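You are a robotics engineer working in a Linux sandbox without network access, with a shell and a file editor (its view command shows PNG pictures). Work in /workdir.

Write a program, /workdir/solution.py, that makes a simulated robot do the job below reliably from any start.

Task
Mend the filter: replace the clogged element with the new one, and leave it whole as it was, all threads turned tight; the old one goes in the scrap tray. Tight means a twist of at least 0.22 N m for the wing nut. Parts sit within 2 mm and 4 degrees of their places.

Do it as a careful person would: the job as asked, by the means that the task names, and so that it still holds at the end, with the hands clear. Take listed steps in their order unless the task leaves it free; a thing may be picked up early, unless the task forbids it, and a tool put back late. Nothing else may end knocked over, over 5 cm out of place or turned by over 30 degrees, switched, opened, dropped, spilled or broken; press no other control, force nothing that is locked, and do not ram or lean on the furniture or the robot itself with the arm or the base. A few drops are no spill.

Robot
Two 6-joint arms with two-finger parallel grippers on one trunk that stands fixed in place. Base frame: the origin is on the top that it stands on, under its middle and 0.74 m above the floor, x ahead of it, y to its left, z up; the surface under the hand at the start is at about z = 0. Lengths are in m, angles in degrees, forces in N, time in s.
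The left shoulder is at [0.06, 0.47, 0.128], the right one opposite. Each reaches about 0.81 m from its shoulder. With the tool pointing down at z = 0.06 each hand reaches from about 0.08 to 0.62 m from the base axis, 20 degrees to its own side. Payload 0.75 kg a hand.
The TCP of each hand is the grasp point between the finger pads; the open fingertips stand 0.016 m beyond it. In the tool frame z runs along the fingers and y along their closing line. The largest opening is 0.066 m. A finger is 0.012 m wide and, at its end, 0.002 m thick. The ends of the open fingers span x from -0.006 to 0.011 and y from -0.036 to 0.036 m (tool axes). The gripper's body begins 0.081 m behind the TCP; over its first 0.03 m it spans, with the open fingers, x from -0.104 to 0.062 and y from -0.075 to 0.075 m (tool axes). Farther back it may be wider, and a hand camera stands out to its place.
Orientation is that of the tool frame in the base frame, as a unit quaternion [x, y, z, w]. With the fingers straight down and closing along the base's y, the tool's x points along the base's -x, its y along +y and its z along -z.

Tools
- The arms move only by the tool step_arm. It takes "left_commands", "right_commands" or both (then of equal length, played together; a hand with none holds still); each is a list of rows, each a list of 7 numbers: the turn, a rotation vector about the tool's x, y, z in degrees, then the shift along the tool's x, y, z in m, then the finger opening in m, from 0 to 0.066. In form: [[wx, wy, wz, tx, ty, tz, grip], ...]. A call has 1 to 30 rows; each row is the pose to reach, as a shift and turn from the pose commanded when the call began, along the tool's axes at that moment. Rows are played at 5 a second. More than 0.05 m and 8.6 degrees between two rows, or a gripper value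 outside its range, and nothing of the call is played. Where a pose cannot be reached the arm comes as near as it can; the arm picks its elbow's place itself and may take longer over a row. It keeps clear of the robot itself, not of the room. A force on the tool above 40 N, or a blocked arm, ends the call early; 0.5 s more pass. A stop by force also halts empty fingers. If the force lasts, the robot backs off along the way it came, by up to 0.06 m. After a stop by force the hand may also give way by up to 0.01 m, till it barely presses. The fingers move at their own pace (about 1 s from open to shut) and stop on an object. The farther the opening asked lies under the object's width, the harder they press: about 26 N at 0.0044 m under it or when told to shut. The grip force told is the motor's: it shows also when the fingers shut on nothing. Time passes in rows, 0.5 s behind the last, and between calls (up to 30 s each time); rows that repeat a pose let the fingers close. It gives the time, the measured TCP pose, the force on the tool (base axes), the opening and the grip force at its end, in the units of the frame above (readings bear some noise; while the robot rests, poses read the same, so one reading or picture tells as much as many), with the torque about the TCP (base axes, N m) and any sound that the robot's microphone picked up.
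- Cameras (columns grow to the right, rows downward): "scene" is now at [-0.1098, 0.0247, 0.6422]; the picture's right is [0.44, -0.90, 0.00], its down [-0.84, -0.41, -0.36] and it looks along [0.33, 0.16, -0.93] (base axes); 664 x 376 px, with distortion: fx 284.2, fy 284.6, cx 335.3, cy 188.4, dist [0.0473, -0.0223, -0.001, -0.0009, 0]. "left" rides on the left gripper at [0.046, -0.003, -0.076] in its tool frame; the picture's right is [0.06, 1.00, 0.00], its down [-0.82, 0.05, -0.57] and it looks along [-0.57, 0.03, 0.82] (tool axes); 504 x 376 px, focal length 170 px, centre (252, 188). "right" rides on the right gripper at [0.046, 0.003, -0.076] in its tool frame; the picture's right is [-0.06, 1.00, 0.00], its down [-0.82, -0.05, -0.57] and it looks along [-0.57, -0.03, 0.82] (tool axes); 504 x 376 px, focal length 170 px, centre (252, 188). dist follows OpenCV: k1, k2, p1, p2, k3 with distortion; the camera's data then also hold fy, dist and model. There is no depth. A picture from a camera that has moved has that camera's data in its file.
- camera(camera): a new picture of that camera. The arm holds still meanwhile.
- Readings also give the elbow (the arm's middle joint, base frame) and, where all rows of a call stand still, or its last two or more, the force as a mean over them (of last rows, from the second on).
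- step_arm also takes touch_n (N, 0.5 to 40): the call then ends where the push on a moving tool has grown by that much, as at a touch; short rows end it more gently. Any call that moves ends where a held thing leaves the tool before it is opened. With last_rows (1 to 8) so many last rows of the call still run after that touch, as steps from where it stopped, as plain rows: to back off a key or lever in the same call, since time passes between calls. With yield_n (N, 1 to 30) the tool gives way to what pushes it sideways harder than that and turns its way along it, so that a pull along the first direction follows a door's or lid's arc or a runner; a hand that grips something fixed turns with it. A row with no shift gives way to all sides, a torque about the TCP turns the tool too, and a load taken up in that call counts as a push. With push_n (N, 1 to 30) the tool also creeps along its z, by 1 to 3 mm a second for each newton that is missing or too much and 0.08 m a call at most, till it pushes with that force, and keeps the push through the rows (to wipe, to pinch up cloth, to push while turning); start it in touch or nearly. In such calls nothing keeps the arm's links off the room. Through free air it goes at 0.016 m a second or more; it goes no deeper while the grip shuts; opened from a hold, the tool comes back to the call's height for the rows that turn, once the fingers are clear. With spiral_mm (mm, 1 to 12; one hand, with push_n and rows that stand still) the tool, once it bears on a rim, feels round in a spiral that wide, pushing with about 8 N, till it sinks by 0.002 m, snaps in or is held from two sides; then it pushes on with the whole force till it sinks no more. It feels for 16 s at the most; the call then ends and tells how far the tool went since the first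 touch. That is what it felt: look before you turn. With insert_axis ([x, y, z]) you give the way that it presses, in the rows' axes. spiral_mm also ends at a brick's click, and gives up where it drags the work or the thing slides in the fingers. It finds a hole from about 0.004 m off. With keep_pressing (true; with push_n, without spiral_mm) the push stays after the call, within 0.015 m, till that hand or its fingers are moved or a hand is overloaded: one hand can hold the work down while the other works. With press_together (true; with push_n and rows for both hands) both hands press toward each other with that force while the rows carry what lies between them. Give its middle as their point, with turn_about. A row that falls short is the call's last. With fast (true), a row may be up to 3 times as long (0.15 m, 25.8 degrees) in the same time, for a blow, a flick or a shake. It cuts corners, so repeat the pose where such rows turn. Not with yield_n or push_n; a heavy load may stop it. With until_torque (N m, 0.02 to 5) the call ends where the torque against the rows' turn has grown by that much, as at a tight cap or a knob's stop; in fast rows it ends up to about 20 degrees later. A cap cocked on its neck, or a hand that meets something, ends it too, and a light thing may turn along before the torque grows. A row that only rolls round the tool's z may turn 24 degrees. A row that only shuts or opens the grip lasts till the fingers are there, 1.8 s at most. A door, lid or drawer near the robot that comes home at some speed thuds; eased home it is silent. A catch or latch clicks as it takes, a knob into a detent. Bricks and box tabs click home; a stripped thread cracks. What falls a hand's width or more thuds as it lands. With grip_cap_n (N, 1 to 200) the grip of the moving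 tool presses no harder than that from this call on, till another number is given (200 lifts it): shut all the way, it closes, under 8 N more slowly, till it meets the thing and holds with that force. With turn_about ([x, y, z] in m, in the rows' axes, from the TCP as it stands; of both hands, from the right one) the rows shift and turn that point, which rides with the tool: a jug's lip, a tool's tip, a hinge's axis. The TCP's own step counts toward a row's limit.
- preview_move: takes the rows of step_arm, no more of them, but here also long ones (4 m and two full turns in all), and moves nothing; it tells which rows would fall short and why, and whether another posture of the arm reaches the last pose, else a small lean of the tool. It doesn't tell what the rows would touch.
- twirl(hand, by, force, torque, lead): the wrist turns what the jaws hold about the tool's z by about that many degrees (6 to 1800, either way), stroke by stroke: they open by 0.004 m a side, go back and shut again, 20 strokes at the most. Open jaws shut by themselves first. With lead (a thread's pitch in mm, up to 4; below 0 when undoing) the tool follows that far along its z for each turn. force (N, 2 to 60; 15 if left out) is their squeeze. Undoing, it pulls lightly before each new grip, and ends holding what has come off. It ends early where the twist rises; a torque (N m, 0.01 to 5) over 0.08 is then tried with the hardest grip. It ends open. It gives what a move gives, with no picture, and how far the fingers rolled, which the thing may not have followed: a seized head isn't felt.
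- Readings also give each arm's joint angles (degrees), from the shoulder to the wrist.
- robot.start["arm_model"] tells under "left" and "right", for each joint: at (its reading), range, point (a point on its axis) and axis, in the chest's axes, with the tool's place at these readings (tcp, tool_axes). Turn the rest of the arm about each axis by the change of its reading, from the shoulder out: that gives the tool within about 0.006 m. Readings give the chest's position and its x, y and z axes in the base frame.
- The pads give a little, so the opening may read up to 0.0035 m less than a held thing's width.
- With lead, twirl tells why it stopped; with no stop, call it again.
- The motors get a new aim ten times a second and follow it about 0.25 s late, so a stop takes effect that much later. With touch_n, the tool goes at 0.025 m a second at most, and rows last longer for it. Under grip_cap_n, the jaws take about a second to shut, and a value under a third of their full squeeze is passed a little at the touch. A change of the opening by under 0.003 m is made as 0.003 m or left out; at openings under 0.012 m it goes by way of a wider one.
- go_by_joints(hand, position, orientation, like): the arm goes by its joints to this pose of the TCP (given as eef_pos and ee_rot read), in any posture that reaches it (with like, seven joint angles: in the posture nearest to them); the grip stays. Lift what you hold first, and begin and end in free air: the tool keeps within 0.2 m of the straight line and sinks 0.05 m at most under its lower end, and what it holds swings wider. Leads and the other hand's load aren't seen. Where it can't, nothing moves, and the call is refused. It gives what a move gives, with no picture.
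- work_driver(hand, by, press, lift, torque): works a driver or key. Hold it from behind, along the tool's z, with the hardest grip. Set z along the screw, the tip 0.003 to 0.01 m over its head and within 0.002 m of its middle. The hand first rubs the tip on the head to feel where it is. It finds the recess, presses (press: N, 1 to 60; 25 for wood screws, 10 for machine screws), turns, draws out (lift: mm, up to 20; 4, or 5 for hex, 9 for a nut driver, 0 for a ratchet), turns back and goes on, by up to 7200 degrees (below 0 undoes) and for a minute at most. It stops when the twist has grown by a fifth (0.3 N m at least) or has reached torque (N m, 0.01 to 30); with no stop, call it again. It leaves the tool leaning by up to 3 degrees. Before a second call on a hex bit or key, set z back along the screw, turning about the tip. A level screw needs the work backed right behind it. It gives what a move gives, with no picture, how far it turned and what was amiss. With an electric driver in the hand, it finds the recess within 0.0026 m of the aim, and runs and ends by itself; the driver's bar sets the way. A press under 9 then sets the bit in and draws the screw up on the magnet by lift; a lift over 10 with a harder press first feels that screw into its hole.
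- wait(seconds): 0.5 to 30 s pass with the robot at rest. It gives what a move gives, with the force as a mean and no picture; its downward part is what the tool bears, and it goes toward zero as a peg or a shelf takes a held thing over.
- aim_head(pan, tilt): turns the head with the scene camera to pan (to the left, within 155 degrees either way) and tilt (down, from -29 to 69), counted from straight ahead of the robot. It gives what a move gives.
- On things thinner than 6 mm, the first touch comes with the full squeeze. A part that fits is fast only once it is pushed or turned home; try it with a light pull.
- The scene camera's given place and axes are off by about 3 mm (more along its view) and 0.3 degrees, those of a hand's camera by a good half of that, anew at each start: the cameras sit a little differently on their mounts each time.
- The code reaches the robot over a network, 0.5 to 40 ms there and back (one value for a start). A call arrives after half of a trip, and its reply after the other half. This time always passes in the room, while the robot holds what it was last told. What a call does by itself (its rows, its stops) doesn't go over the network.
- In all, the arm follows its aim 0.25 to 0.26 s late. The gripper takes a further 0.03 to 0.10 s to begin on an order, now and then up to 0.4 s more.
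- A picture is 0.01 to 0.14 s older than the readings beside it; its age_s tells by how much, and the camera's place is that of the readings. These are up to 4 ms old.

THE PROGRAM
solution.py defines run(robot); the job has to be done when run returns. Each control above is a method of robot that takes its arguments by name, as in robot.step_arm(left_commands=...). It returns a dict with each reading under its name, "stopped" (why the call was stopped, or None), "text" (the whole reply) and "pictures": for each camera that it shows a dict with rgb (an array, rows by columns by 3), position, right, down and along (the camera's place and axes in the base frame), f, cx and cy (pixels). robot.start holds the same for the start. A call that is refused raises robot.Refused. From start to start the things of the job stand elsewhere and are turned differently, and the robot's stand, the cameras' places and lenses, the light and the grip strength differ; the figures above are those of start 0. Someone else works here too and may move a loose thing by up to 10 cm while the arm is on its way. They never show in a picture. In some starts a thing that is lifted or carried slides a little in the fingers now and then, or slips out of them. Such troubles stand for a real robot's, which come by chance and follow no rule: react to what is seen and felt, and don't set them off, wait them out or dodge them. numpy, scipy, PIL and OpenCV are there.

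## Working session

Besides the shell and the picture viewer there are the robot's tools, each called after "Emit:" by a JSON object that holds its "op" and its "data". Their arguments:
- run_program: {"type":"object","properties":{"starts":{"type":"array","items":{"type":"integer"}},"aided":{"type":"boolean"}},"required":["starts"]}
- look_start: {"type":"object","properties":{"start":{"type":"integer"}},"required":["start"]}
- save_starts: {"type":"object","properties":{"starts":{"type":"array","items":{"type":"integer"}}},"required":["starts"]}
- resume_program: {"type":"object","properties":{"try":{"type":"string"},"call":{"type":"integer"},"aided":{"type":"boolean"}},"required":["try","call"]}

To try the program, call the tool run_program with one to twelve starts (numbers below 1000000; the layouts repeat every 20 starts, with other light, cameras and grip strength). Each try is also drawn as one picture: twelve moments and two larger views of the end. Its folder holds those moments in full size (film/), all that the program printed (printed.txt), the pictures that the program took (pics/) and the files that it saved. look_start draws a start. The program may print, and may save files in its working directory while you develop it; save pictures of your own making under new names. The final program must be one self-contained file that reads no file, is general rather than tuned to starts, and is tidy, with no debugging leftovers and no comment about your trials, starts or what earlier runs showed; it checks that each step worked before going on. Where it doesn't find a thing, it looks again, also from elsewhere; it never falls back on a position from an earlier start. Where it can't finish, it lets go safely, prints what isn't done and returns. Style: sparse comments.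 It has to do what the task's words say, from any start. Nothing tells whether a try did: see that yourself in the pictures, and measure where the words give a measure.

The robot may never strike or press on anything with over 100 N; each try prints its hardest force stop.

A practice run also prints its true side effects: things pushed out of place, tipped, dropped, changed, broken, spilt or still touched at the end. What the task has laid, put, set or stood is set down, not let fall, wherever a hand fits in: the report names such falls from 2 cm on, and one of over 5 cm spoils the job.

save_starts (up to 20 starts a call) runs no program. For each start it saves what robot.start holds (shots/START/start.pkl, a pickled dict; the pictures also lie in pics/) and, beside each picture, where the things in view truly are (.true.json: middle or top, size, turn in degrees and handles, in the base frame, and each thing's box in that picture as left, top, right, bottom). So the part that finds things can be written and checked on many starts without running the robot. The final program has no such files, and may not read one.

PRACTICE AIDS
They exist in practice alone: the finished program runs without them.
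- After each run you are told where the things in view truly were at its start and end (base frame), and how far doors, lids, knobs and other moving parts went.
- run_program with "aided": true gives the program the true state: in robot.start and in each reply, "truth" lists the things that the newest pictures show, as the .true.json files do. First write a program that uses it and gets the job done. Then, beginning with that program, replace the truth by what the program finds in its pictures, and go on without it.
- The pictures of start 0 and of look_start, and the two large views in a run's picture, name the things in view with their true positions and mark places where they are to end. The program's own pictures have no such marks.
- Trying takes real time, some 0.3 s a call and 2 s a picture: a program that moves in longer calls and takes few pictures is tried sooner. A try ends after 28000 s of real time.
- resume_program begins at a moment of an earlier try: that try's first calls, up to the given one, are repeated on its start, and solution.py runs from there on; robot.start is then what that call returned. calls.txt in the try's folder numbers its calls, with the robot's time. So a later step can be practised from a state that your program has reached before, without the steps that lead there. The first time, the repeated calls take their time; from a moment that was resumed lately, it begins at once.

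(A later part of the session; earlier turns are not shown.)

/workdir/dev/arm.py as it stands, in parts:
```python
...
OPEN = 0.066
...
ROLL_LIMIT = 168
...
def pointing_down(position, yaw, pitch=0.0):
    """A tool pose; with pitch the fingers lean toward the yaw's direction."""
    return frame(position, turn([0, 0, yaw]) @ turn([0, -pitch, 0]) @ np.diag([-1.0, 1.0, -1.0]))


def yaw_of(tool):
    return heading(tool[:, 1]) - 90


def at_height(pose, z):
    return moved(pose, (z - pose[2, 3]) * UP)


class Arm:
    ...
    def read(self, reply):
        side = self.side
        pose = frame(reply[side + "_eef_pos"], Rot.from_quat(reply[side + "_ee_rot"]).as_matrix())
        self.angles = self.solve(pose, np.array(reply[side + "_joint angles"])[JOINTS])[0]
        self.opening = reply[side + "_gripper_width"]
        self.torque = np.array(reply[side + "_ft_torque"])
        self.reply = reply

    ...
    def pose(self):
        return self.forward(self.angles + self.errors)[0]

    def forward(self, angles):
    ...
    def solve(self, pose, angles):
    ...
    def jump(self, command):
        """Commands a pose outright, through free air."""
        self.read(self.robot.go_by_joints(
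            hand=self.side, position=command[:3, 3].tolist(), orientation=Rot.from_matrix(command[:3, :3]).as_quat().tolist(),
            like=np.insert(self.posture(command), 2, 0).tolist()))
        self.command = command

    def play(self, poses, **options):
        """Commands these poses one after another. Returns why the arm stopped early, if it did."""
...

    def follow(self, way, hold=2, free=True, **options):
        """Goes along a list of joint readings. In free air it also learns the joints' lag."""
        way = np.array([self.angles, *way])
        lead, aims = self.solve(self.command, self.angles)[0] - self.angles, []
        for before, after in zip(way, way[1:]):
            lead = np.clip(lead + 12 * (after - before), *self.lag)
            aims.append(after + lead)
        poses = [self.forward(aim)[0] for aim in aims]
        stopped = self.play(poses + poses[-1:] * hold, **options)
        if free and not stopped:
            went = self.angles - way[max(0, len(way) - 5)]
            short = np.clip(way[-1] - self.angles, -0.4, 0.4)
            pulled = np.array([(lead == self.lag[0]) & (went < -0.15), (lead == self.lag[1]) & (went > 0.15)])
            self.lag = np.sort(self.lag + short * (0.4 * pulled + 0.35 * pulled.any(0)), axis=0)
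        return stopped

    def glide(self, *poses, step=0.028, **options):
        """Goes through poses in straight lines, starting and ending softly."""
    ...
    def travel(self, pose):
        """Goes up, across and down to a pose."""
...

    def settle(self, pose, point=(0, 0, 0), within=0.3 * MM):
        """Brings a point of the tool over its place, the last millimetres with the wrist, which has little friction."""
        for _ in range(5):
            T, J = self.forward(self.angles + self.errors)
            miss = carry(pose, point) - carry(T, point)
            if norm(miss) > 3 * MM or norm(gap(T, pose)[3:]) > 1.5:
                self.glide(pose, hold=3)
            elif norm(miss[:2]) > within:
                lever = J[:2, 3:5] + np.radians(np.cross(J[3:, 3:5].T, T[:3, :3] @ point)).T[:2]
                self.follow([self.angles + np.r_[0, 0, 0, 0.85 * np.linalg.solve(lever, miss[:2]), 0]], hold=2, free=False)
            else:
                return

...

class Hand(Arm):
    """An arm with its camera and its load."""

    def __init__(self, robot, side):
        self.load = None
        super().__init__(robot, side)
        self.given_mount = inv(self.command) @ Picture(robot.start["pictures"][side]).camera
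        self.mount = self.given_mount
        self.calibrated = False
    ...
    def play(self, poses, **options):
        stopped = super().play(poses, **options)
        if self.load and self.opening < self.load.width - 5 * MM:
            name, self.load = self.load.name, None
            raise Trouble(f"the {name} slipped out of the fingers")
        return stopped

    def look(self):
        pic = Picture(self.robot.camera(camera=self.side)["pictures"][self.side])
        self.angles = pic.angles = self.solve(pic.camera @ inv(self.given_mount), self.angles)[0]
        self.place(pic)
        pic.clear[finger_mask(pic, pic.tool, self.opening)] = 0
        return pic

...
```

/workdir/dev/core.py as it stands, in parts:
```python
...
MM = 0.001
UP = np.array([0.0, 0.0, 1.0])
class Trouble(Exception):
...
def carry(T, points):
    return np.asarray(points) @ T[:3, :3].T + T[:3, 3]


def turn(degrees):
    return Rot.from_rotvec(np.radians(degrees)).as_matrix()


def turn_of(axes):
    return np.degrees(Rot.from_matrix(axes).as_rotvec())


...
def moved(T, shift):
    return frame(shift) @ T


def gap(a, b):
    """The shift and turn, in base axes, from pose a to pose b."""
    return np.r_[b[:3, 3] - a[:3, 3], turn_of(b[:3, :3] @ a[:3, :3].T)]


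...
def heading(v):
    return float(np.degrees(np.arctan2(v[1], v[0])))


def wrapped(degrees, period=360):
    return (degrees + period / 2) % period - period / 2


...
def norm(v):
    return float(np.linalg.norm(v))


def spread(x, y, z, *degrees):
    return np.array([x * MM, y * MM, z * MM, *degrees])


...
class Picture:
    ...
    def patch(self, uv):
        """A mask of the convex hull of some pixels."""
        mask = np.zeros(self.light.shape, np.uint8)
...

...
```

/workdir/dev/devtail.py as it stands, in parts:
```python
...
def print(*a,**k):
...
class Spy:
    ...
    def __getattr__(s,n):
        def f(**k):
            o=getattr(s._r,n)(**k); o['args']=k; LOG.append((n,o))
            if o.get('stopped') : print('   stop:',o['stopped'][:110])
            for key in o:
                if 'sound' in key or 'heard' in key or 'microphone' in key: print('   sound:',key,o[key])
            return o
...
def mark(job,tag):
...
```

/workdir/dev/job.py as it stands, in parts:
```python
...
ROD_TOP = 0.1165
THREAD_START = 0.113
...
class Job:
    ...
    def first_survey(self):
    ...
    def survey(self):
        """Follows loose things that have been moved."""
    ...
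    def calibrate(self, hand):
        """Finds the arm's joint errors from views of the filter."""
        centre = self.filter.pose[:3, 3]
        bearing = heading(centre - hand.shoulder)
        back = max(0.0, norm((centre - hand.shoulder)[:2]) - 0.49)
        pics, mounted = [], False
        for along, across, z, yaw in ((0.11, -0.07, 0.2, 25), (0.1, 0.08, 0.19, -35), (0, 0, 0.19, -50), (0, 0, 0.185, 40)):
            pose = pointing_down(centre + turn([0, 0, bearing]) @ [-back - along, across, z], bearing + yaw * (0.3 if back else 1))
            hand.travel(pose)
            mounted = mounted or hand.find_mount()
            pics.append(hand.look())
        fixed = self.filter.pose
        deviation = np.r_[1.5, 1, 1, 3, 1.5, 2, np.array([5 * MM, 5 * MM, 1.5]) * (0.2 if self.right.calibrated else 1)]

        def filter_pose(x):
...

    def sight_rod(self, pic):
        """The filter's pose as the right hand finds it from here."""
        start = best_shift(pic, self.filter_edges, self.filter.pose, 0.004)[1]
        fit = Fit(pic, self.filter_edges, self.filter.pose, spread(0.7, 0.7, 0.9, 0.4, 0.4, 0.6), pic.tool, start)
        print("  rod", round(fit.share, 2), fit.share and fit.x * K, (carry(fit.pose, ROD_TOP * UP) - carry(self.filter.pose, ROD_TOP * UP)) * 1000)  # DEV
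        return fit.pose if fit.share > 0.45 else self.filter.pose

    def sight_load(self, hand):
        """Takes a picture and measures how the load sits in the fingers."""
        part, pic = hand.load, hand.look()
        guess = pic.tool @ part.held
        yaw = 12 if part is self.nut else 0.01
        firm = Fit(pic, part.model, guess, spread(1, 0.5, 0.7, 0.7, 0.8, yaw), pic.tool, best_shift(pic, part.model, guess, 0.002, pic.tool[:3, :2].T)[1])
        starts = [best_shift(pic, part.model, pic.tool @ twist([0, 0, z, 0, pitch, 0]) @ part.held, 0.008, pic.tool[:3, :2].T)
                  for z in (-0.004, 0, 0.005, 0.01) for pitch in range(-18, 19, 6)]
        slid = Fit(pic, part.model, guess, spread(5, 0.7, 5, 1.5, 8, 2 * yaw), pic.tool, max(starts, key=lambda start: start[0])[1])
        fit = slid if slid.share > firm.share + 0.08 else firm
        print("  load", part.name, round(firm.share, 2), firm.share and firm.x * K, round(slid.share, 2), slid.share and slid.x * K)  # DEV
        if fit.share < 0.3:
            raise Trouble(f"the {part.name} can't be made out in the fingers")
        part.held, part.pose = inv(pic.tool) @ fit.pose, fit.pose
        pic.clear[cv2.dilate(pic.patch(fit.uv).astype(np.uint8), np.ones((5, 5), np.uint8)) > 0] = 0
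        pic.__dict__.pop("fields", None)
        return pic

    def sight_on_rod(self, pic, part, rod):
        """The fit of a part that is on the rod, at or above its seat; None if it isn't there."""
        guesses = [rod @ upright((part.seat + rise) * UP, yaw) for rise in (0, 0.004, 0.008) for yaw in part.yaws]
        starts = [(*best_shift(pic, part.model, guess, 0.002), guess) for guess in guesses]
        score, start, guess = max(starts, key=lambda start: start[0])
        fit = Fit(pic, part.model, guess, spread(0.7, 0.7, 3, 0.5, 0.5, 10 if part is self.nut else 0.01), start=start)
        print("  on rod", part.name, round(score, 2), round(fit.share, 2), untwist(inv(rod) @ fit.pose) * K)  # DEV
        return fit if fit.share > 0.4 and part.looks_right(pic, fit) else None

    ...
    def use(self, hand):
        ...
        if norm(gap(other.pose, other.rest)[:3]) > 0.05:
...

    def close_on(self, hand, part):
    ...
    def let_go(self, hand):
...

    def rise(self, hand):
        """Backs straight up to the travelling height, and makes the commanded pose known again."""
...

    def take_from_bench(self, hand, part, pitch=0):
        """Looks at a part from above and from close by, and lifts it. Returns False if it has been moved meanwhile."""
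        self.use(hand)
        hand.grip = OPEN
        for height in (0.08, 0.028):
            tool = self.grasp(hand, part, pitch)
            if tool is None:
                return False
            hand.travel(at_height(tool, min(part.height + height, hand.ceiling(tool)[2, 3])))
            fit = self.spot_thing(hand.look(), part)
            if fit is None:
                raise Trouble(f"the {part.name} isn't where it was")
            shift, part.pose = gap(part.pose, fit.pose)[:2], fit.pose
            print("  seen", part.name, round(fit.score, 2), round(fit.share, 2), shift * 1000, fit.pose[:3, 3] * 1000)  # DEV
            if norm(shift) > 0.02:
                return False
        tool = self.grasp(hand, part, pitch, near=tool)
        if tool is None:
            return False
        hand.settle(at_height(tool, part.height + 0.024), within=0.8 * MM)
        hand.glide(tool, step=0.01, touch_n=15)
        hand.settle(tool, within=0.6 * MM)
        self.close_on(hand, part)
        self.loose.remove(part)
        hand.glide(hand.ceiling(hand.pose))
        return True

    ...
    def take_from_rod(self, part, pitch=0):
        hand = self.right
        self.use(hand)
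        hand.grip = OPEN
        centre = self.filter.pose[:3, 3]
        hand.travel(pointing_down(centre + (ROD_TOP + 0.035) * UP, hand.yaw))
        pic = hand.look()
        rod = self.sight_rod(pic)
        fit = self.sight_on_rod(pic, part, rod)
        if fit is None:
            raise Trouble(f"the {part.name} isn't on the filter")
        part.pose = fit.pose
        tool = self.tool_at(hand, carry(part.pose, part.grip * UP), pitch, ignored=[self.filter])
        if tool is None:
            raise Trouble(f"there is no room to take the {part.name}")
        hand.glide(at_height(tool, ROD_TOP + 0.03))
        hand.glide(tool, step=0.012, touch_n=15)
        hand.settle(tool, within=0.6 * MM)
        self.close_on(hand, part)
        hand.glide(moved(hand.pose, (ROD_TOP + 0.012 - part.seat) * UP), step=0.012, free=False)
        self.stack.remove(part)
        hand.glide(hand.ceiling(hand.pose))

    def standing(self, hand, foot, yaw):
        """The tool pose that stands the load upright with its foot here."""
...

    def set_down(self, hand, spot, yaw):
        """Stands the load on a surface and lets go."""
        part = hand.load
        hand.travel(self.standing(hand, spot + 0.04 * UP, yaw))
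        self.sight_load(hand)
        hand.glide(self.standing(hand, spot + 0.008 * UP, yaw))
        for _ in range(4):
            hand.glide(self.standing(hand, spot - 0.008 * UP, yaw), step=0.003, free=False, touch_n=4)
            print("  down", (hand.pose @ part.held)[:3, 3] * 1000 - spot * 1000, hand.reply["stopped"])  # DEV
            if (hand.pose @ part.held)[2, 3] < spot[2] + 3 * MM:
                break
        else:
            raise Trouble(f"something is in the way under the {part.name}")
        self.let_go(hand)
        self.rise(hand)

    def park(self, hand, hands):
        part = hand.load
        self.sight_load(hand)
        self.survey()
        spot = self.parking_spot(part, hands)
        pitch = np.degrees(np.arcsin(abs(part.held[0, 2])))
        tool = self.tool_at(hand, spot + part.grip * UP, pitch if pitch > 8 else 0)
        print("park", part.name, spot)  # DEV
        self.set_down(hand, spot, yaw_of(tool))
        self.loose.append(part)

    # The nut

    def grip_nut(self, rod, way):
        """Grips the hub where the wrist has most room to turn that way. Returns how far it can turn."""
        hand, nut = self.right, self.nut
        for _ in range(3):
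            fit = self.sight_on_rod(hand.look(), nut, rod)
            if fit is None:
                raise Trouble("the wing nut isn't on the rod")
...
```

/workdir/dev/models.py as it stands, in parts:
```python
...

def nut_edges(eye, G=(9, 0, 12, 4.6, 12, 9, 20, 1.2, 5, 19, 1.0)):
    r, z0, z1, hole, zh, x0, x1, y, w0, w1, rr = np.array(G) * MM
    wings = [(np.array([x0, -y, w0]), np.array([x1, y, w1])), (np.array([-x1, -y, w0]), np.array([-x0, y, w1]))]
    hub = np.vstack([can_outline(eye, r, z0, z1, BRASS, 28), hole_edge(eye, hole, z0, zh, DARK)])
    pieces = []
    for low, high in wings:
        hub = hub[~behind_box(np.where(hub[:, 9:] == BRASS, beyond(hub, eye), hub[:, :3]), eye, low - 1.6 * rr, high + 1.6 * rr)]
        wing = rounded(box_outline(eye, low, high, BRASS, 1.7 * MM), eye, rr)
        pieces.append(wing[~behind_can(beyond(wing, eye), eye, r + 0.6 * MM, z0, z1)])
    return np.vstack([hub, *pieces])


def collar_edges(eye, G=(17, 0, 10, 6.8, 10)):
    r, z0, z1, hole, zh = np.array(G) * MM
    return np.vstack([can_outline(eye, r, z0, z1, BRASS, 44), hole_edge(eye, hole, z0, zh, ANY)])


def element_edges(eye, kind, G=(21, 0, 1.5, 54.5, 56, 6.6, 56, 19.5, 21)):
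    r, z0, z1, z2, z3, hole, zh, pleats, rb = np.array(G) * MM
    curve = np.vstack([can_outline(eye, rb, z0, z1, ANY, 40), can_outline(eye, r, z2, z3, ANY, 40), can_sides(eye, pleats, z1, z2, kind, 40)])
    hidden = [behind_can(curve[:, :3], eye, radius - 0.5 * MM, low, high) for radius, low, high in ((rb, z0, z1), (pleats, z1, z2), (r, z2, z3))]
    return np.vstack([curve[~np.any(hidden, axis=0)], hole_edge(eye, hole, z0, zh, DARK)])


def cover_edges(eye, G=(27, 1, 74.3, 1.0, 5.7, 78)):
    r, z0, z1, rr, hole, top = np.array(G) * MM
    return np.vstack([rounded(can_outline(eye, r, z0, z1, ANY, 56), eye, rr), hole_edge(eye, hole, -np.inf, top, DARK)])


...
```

View /workdir/v.png

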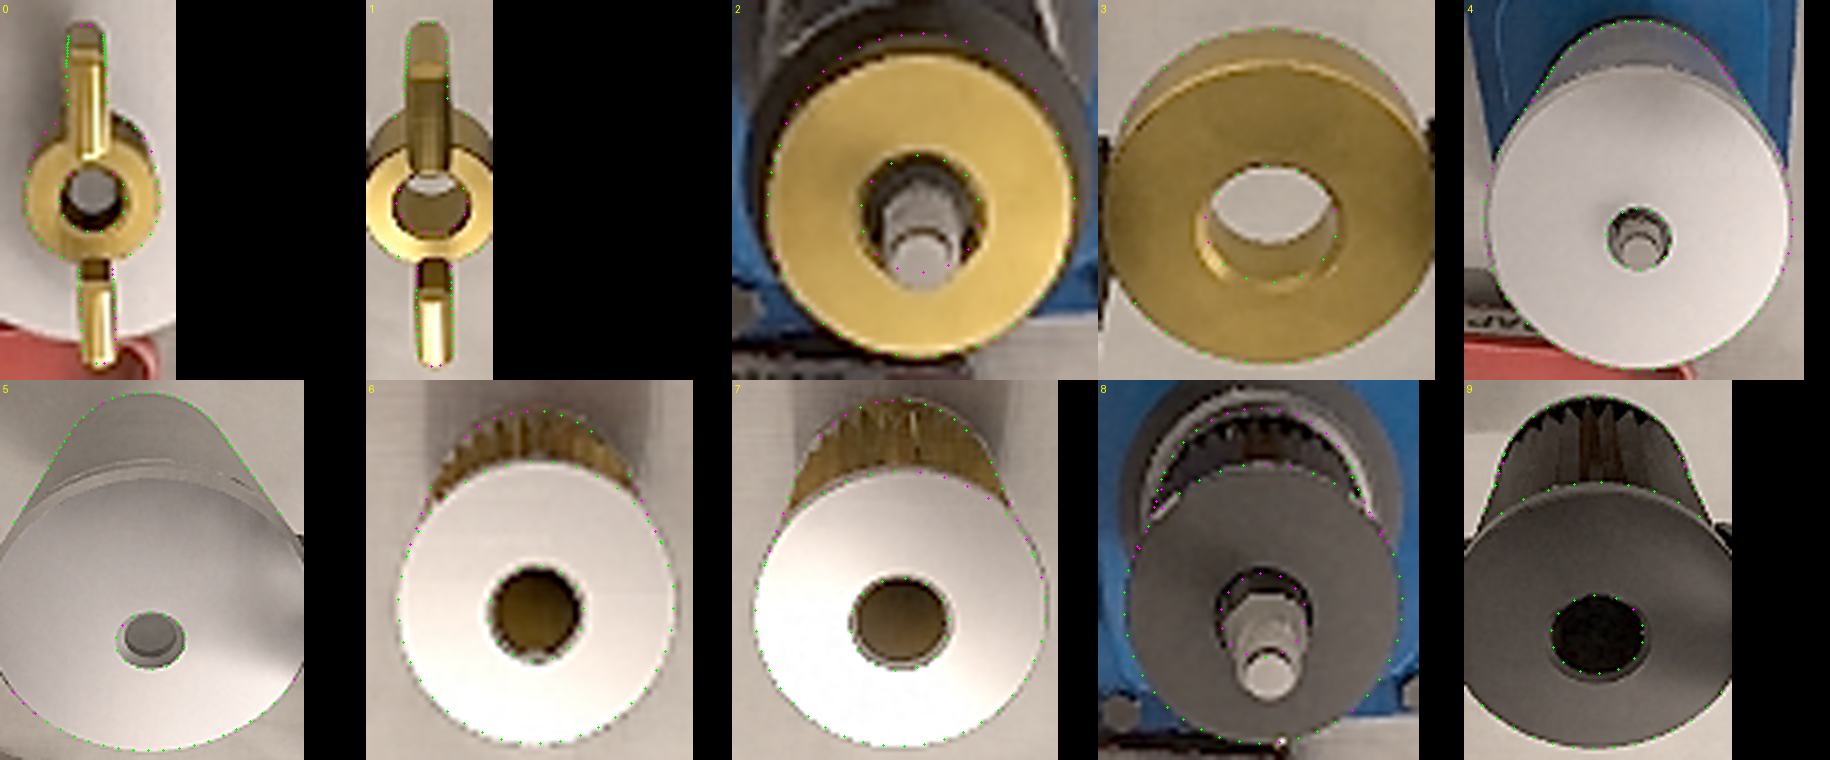

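```bash
cd /workdir && python3 - <<'E'
s=open('dev/models.py').read()
s=s.replace("G=(9, 0, 12, 4.6, 12, 9, 20, 1.2, 5, 19, 1.0)","G=(8.72, 0, 10.75, 4.44, 9.8, 9.3, 18.56, 1.13, 1.5, 18.1, 1.1)")
s=s.replace("G=(17, 0, 10, 6.8, 10)","G=(16.6, 0, 10.1, 6.54, 9.6)")
s=s.replace("G=(21, 0, 1.5, 54.5, 56, 6.6, 56, 19.5, 21)","G=(20.55, 0, 1.5, 55.3, 56, 6.7, 55.8, 20.1, 20.5)")
s=s.replace("G=(27, 1, 74.3, 1.0, 5.7, 78)","G=(26.65, 0.9, 75.3, 1.0, 5.67, 77.6)")
open('dev/models.py','w').write(s)

s=open('dev/arm.py').read()
a=s.index("    def settle("); b=s.index("class Hand(Arm)")
s=s[:a]+'''    def settle(self, pose, point=(0, 0, 0), within=1.3 * MM):
        """Brings a point of the tool over its place, the last millimetres with the wrist, which has little friction."""
        for _ in range(5):
            T, J = self.forward(self.angles + self.errors)
            miss = carry(pose, point) - carry(T, point)
            if norm(miss) > 4 * MM or norm(gap(T, pose)[3:]) > 1.5:
                self.glide(pose)
            elif norm(miss[:2]) > within:
                lever = J[:2, 3:5] + np.radians(np.cross(J[3:, 3:5].T, T[:3, :3] @ point)).T[:2]
                step, aim = np.linalg.solve(lever, miss[:2]), self.solve(self.command, self.angles)[0]
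                lead = np.sign(step) * np.maximum(np.sign(step) * (aim - self.angles)[3:5], 0.13)
                aim[3:5] = np.where(np.abs(step) > 0.06, self.angles[3:5] + 0.9 * step + lead, aim[3:5])
                self.play([self.forward(aim)[0]] * 3)
            else:
                return

    def roll(self, degrees, rise=0.0, speed=22.5, **options):
        """Turns the last joint while the tool rises or sinks."""
        marks = np.cumsum([min(speed, step) for step in (4, 7.5)] + [speed] * int(abs(degrees) / speed))
        shares = np.r_[marks[marks < abs(degrees)] / max(abs(degrees), 1e-6), 1]
        lift = self.solve(moved(self.pose, rise * UP), self.angles + self.errors)[0] - self.errors - self.angles
        way = [self.angles + min(1, (k + 1) / 2) * lift + [0, 0, 0, 0, 0, share * degrees] for k, share in enumerate(shares)]
        return self.follow(way, hold=0, free=False, **options)

    def set_grip(self, opening):
        self.grip = min(opening, OPEN)
        self.play([self.command])


'''+s[b:]
s=s.replace("def follow(self, way, hold=2,","def follow(self, way, hold=1,")
open('dev/arm.py','w').write(s)

s=open('dev/job.py').read()
a=s.index("    def sight_rod("); b=s.index("    def sight_load(")
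s=s[:a]+s[b:]
s=s.replace('''    def sight_on_rod(self, pic, part, rod):
        """The fit of a part that is on the rod, at or above its seat; None if it isn't there."""
''','''    def sight_on_rod(self, pic, part):
        """The fit of a part that is on the rod, at or above its seat; None if it isn't there."""
        rod = self.filter.pose
''')
s=s.replace("spread(0.7, 0.7, 3, 0.5, 0.5, 10 if","spread(1.5, 1.5, 2, 0.5, 0.5, 10 if")
s=s.replace('''        pic = hand.look()
        rod = self.sight_rod(pic)
        fit = self.sight_on_rod(pic, part, rod)
''','''        fit = self.sight_on_rod(hand.look(), part)
''')
s=s.replace('''        hand.settle(at_height(tool, part.height + 0.024), within=0.8 * MM)
        hand.glide(tool, step=0.01, touch_n=15)
        hand.settle(tool, within=0.6 * MM)
''','''        hand.settle(at_height(tool, hand.pose[2, 3]), within=2 * MM)
        hand.glide(tool, step=0.01, touch_n=15)
        hand.settle(tool)
''')
s=s.replace('''        hand.glide(at_height(tool, ROD_TOP + 0.03))
        hand.glide(tool, step=0.012, touch_n=15)
        hand.settle(tool, within=0.6 * MM)
''','''        hand.settle(at_height(tool, hand.pose[2, 3]), within=2 * MM)
        hand.glide(tool, step=0.012, touch_n=15)
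        hand.settle(tool)
''')
s=s.replace('''        pic.clear[cv2.dilate(pic.patch(fit.uv).astype(np.uint8), np.ones((5, 5), np.uint8)) > 0] = 0
        pic.__dict__.pop("fields", None)
''','')
s=s.replace('''        hand.travel(self.standing(hand, spot + 0.04 * UP, yaw))
        self.sight_load(hand)
        hand.glide(self.standing(hand, spot + 0.008 * UP, yaw))
''','''        hand.travel(self.standing(hand, spot + 0.025 * UP, yaw))
        self.sight_load(hand)
''').replace("step=0.003, free=False, touch_n=4)","step=0.004, free=False, touch_n=4)")
s=s.replace('''        self.sight_load(hand)
        self.survey()
''','''        self.survey()
''').replace(', hand.reply["stopped"])  # DEV',')  # DEV')
a=s.index("    # The nut")
s=s[:a]+'''    def foot(self, hand):
        return (hand.pose @ hand.load.held)[:3, 3]

    def slide_on(self, depth):
        """Lowers the load over the rod till its foot is at this height."""
        hand, part = self.right, self.right.load
        axis = self.filter.pose[:3, 3]
        hand.travel(self.standing(hand, axis + (ROD_TOP + 0.016) * UP, hand.yaw))
        self.sight_load(hand)
        above = self.standing(hand, axis + (ROD_TOP + 0.004) * UP, hand.yaw)
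        hand.glide(above, hold=3)
        hand.settle(above, part.held[:3, 3], 0.45 * MM)
        print("  aimed", (self.foot(hand) - axis) * 1000, turn_of((hand.pose @ part.held)[:3, :3]))  # DEV
        for _ in range(4):
            hand.glide(moved(hand.pose, (depth - 0.005 - self.foot(hand)[2]) * UP), step=0.005, free=False, touch_n=7)
            print("  slid", (self.foot(hand) - axis) * 1000, hand.reply["right_ft_force"])  # DEV
            if self.foot(hand)[2] < depth + 1.5 * MM:
                return
        raise Trouble(f"the {part.name} doesn't go onto the rod")

    def mount(self, part):
        hand = self.right
        self.slide_on(part.seat)
        self.let_go(hand)
        self.stack.append(part)
        hand.glide(at_height(hand.pose, ROD_TOP + 0.03))
        fit = self.sight_on_rod(hand.look(), part)
        self.rise(hand)

    # The nut

    def grip_nut(self, way, look):
        """Grips the hub where the wrist has most room to turn that way. Returns how far it can turn."""
        hand, nut = self.right, self.nut
        hand.grip = 0.058
        for _ in range(3):
            roll = hand.angles[5] + wrapped(yaw_of(hand.pose) - heading(nut.pose[:, 0]), 180)
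            roll = way * (wrapped(way * roll + ROLL_LIMIT - 90, 180) - ROLL_LIMIT + 90) - hand.angles[5]
            if abs(roll) > 5:
                hand.roll(roll)
            tool = pointing_down(carry(nut.pose, nut.grip * UP), yaw_of(hand.pose))
            if abs(gap(hand.pose, tool)[2]) > 2 * MM:
                hand.glide(tool, step=0.01)
            hand.settle(tool, [0, 0, 0.012], 1.5 * MM)
            if not look:
                break
            fit = self.sight_on_rod(hand.look(), nut)
            if fit is None:
                raise Trouble("the wing nut isn't on the rod")
            nut.pose, look = fit.pose, False
        self.close_on(hand, nut)
        return min(180, ROLL_LIMIT - way * hand.angles[5])

    def release_nut(self):
        hand, nut = self.right, self.nut
        hand.follow([hand.angles], hold=0, free=False)
        nut.pose, hand.load = hand.pose @ nut.held, None
        hand.set_grip(0.058)

    def unscrew(self):
        hand, nut = self.right, self.nut
        self.use(hand)
        hand.travel(pointing_down(self.filter.pose[:3, 3] + (ROD_TOP + 0.035) * UP, hand.yaw))
        fit = self.sight_on_rod(hand.look(), nut)
        if fit is None:
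            raise Trouble("the wing nut isn't on the rod")
        nut.pose = fit.pose
        self.filter.pose[:2, 3] = nut.pose[:2, 3]
        for stroke in range(24):
            angle = self.grip_nut(-1, stroke % 3 == 0 or stroke == 1)
            height = hand.pose[2, 3]
            hand.roll(-angle, rise=6 * MM)
            print("stroke", round(angle), (hand.pose[2, 3] - height) * 1000, hand.reply["right_ft_force"], hand.torque, hand.reply["clock"])  # DEV
            if hand.pose[2, 3] > height + 2.5 * MM:
                hand.glide(moved(hand.pose, 0.012 * UP), step=0.004, free=False, touch_n=8)
                if hand.pose[2, 3] > height + 0.01:
                    self.stack.remove(nut)
                    return self.rise(hand)
            self.release_nut()
        raise Trouble("the wing nut doesn't come off")

    def screw(self):
        hand, nut = self.right, self.nut
        self.slide_on(THREAD_START)
        self.stack.append(nut)
        angle = min(200, ROLL_LIMIT - hand.angles[5])
        for stroke in range(16):
            start, height = hand.angles[5], self.foot(hand)[2]
            stopped = hand.roll(angle, rise=-3 * MM, speed=22.5 if stroke < 8 else 8, until_torque=0.25)
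            print("stroke", round(angle), hand.angles[5] - start, self.foot(hand) * 1000, hand.reply["right_ft_force"], hand.torque, hand.reply["clock"])  # DEV
            if stopped:
                return
            self.release_nut()
            angle = self.grip_nut(1, True)
            mark(self, f"s{stroke}")  # DEV

    def get_ready(self):
        for hand in (self.left, self.right):
            hand.jump(hand.rest)
        self.first_survey()
        self.calibrate(self.right)
'''
s=s.replace("(0, 0, 0.19, -50), (0, 0, 0.185, 40))","(0, 0, 0.19, -40), (0, 0, 0.17, 40))")
open('dev/job.py','w').write(s)
s=open('dev/devtail.py').read()
s=s.replace("print('   stop:',o['stopped'][:110])","print('   stop:',o['stopped'].replace('stopped in ','').replace('(right hand)','')[:70 if 'as much as was asked' in o['stopped'] else 300])")
open('dev/devtail.py','w').write(s)
E
cat > dev/e8.py <<'E'
def main(robot):
    job=Job(robot); R=job.right
    job.get_ready(); mark(job,'ready')
    job.unscrew(); mark(job,'off')
    job.park(R,[R]); mark(job,'nut')
    for p in (job.cover,job.collar,job.old):
        job.take_from_rod(p); job.park(R,[R]); mark(job,p.name[:3])
    for p in (job.new,job.collar,job.cover):
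        job.take_from_bench(R,p); mark(job,'took_'+p.name[:3]); job.mount(p); mark(job,'on_'+p.name[:3])
    job.take_from_bench(R,job.nut); mark(job,'took_nut')
    job.screw(); mark(job,'screwed')
E
./mk e8
```

```text
(no output)
```

Emit:
{"op": "run_program", "data": {"starts": [1], "aided": true}}

```text
start 1: the program ran to its end; ended at 343 s after 203 calls; force stops 0; side effects: filter cover is still touched; picture: runs/011_start1/film.png
truly, at the start (base frame, m): new element middle [0.196, -0.11, 0.028], turned 138.0 degrees; filter cover middle [0.36, -0.12, 0.067], turned -90.0 degrees; wing nut middle [0.36, -0.12, 0.116], turned -90.0 degrees; scrap tray top [0.363, 0.004, 0.004], turned 82.0 degrees; scrap tray middle [0.363, 0.004, 0.015], turned 82.0 degrees; filter leaflet middle [0.588, -0.115, 0.133], turned -100.0 degrees; gauging probe middle [0.27, 0.37, 0.066], turned -90.0 degrees
truly, at the end (base frame, m): new element middle [0.36, -0.12, 0.062], turned 138.0 degrees; filter cover middle [0.36, -0.12, 0.069], turned -90.0 degrees; wing nut middle [0.262, -0.217, 0.01], turned 115.0 degrees; clogged element middle [0.14, -0.22, 0.028], turned -89.0 degrees; scrap tray top [0.363, 0.004, 0.004], turned 82.0 degrees; scrap tray middle [0.363, 0.004, 0.015], turned 82.0 degrees; filter leaflet middle [0.588, -0.115, 0.133], turned -100.0 degrees; gauging probe middle [0.27, 0.37, 0.066], turned -90.0 degrees; probe slide middle [0.409, 0.432, 0.079], slid to 0.0 (shut 0.0, open 0.042); swing arm middle [0.423, 0.447, 0.08], turned to 80.0 degrees (shut 0.0, open 80.0); copper test workpiece middle [0.36, 0.73, 0.008], turned -90.0 degrees; probe leaflet middle [0.619, 0.54, 0.133], turned -90.0 degrees
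truly, parts that move: probe slide slides from 0 (shut) to 42 (open) mm: 0 at the start, 0 to 0 on the way, 0 at the end; swing arm turns from 0 (shut) to 80 (open) degrees: 80 at the start, 80 to 80 on the way, 80 at the end
```

```bash
cd /workdir && cat $(./last)/out.txt | grep -v -E "survey|sight" | cut -c1-170
```

```text
[4] found filter [ 361.8  -115.08    0.  ] 0.636
[4] found scrap tray [367.09  10.29   0.  ] 0.827
[4] found new element [ 196.74 -105.33    0.  ] 0.735
[6] mount 0.854 [ 0.03 -2.   -1.06 -0.03 -0.08 -0.22]
[13] calib [ 0.82  0.54 -0.12 -1.66 -0.47  0.8  -1.31 -4.46  0.42] 3.178
[13] calib [ 0.83  0.58 -0.17 -1.69 -0.44  0.78 -1.23 -4.5   0.47] 3.446
[13] calib [ 0.83  0.65 -0.26 -1.71 -0.39  0.76 -1.05 -4.36  0.52] 3.449
[13] == ready 22.4 27.461
[15]   on rod wing nut 0.62 0.9 [ -0.24  -0.83 105.85   0.12   0.09  90.28]
[18]   on rod wing nut 0.58 0.96 [  1.08   1.76 105.34  -0.02   0.02  90.05]
[19]   closed wing nut 0.017 [ 0.77  1.1  19.61]
[20] stroke 180 0.89 [-3.3, -2.6, -15.1] [ 0.18 -0.19 -0.11] 33.8
[24]   on rod wing nut 0.61 0.96 [  0.97   1.67 106.24   0.1    0.14  89.47]
[25]   closed wing nut 0.016 [-0.56  1.04 21.01]
[26] stroke 180 0.906 [-3.6, -5.7, -12.2] [ 0.2   0.05 -0.15] 42.5
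[31]   closed wing nut 0.017 [ 0.84  0.02 16.92]
[32] stroke 180 2.685 [-2.1, -1.8, -15.6] [ 0.33 -0.04 -0.12] 53.0
[33]    stop: row 5 : the force on the tool changed by as much as was asked; the com
[43]   on rod wing nut 0.78 0.96 [  0.98   1.47 106.94  -0.01   0.02  84.38]
[50]   closed wing nut 0.017 [ 1.14  1.03 16.56]
[51] stroke 180 0.572 [-2.2, -1.0, -10.2] [ 0.19 -0.24 -0.07] 81.0
[58]   closed wing nut 0.017 [-0.61  0.13 15.99]
[59] stroke 180 0.617 [-1.3, -2.2, -7.2] [ 0.17 -0.22 -0.11] 94.7
[64]   closed wing nut 0.017 [-0.23  0.16 17.48]
[65] stroke 180 1.011 [-1.8, -1.3, -5.8] [ 0.12 -0.2  -0.13] 104.8
[69]   on rod wing nut 0.71 0.98 [  1.06   1.31 108.36   0.08   0.11  80.49]
[70]   closed wing nut 0.016 [ 1.11  1.4  18.74]
[71] stroke 180 1.082 [0.3, 3.0, -6.7] [ 0.18 -0.33 -0.1 ] 114.6
[75]   closed wing nut 0.016 [-0.7  -0.15 19.65]
[76] stroke 180 0.801 [0.3, 1.6, -7.6] [ 0.09 -0.22 -0.11] 123.1
[80]   closed wing nut 0.016 [-0.19 -0.23 20.25]
[81] stroke 180 1.104 [-1.5, -0.8, -10.2] [ 0.16 -0.01 -0.16] 131.7
[85]   on rod wing nut 0.78 0.99 [  1.37   1.46 110.47  -0.16  -0.04  71.97]
[90]   closed wing nut 0.017 [ 0.79  1.37 18.12]
[91] stroke 180 1.695 [-2.4, -1.0, -6.6] [ 0.13 -0.16 -0.12] 145.8
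[95]   closed wing nut 0.016 [-0.23 -0.15 20.13]
[96] stroke 180 3.89 [-1.6, -0.2, -4.3] [ 0.07  0.07 -0.09] 154.4
[99] == off 159.3 206.125
[100] park wing nut [ 0.26 -0.22  0.  ]
[102]   load wing nut 0.85 [ 0.9  -0.03  0.13 -0.13  0.13  4.18] 0.87 [ 1.16 -0.04 -0.02 -0.21 -0.44  4.15]
[103]    stop: row 14 : the force on the tool changed by as much as was asked; the co
[103]   down [1.7  2.89 1.06]
[106] == nut 172.2 226.062
[108]   on rod cover 0.92 0.86 [-0.23 -0.03 28.53 -0.15  0.15  0.  ]
[110]   closed cover 0.055 [-0.4  -0.89 68.68]
[113] park cover [ 0.36 -0.28  0.  ]
[115]   load cover 0.81 [-0.46  0.06  0.59  0.05 -0.61  0.  ] 0.82 [-0.51  0.02  0.76  0.   -0.64  0.  ]
[116]    stop: row 11 : the force on the tool changed by as much as was asked; the co
[116]   down [0.14 0.56 0.35]
[119] == cov 196.2 261.106
[121]   on rod collar 0.87 0.65 [ 0.08 -0.83 90.36  0.06 -0.02 -0.  ]
[123]   closed collar 0.033 [-0.1  -0.86 16.79]
[126] park collar [ 0.24 -0.02  0.  ]
[128]   load collar 0.53 [-0.22  0.08  0.1   0.06 -0.01  0.  ] 0.88 [-2.27 -0.15  2.89  0.16 -0.6   0.  ]
[129]    stop: row 11 : the force on the tool changed by as much as was asked; the co
[129]   down [ 0.1   0.66 -1.69]
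[132] == col 220.2 294.393
[134]   on rod clogged element 0.7 0.83 [ 0.3  -0.68 33.96  0.13 -0.34 -0.  ]
[136]   closed clogged element 0.04 [ 0.6   0.03 51.75]
[139] park clogged element [ 0.14 -0.22  0.  ]
[141]   load clogged element 0.82 [-1.21  0.17  0.89 -0.14 -0.15  0.  ] 0.91 [-1.85 -0.03  1.7  -0.25 -0.15 -0.  ]
[142]    stop: row 11 : the force on the tool changed by as much as was asked; the co
[142]   down [-0.12  0.03  0.25]
[145] == clo 246.4 329.731
[147]   seen new element 0.72 0.73 [ 0.48 -0.82] [ 196.17 -110.51   -0.49]
[149]   seen new element 0.8 0.64 [ 0.21 -0.34] [ 196.38 -110.85   -0.04]
[151]   closed new element 0.039 [ 0.49 -0.67 49.72]
[152] == took_new 257.6 344.434
[154]   load new element 0.77 [ 0.21  0.2  -0.22  0.08 -0.75  0.  ] 0.69 [-1.25 -0.03  0.47 -0.06  1.09  0.  ]
[160]   aimed [ -0.24  -0.12 116.67] [-0.27  0.45 -0.15]
[161]    stop: row 21 : the force on the tool changed by as much as was asked; the co
[161]   slid [-1.08  0.28 33.39] [4.0, 3.8, 2.4]
[164]   on rod new element 0.8 0.76 [ 0.52 -0.28 34.07  0.35 -0.03  0.  ]
[166] == on_new 280.2 374.74
[168]   seen collar 0.81 0.85 [0.01 0.17] [240.62 -19.44  -0.06]
[170]   seen collar 0.8 0.77 [-0.67 -0.2 ] [239.95 -19.64  -0.52]
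[172]   closed collar 0.033 [-0.8  -0.23 17.4 ]
[173] == took_col 292.6 389.88
[175]   load collar 0.83 [-0.22 -0.01  0.35  0.02  0.01  0.  ] 0.83 [-0.29 -0.02  0.66  0.04 -0.44  0.  ]
[178]   aimed [ -0.13  -0.04 118.13] [-0.25  0.13 75.13]
[179]    stop: row 11 : the force on the tool changed by as much as was asked; the co
[179]   slid [-0.34  0.63 88.51] [0.4, 0.2, -0.6]
[182]   on rod collar 0.83 0.66 [ 0.12 -0.73 89.91  0.05  0.03 -0.  ]
[184] == on_col 310.1 414.741
[186]   seen cover 0.8 0.7 [-0.31 -1.75] [ 360.35 -281.46   -1.54]
[188]   seen cover 0.74 0.69 [-0.13 -0.11] [ 360.22 -281.57   -0.14]
[190]   closed cover 0.055 [ 0.93  0.22 66.97]
[191] == took_cov 321.7 431.367
[193]   load cover 0.82 [-0.92  0.02 -0.2  -0.   -0.04  0.  ] 0.82 [-0.98  0.01 -0.21  0.    0.04  0.  ]
[199]   aimed [ -0.37  -0.24 118.73] [-0.18  0.29 -0.45]
[200]    stop: row 2 : the force on the tool changed by as much as was asked; the com
[200]   slid [  0.6    0.47 117.94] [6.1, 6.2, 2.0]
[201]   slid [-0.33  1.09 34.1 ] [1.5, 1.8, 1.7]
[202]    stop: row 4 : the force on the tool changed by as much as was asked; the com
[202]   slid [-0.82  0.59 33.7 ] [3.8, 4.0, 0.5]
[203]   slid [-0.86  0.18 30.01] [3.7, 3.7, 1.8]
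[203] Traceback (most recent call last):
  File "solution.py", line 1177, in run
    try: main(Spy(robot))
         ~~~~^^^^^^^^^^^^
  File "solution.py", line 1188, in main
    job.take_from_bench(R,p); mark(job,'took_'+p.name[:3]); job.mount(p); mark(job,'on_'+p.name[:3])
                                                            ~~~~~~~~~^^^
  File "solution.py", line 1058, in mount
    self.slide_on(part.seat)
    ~~~~~~~~~~~~~^^^^^^^^^^^
  File "solution.py", line 1054, in slide_on
    raise Trouble(f"the {part.name} doesn't go onto the rod")
<run_path>.Trouble: the cover doesn't go onto the rod
```

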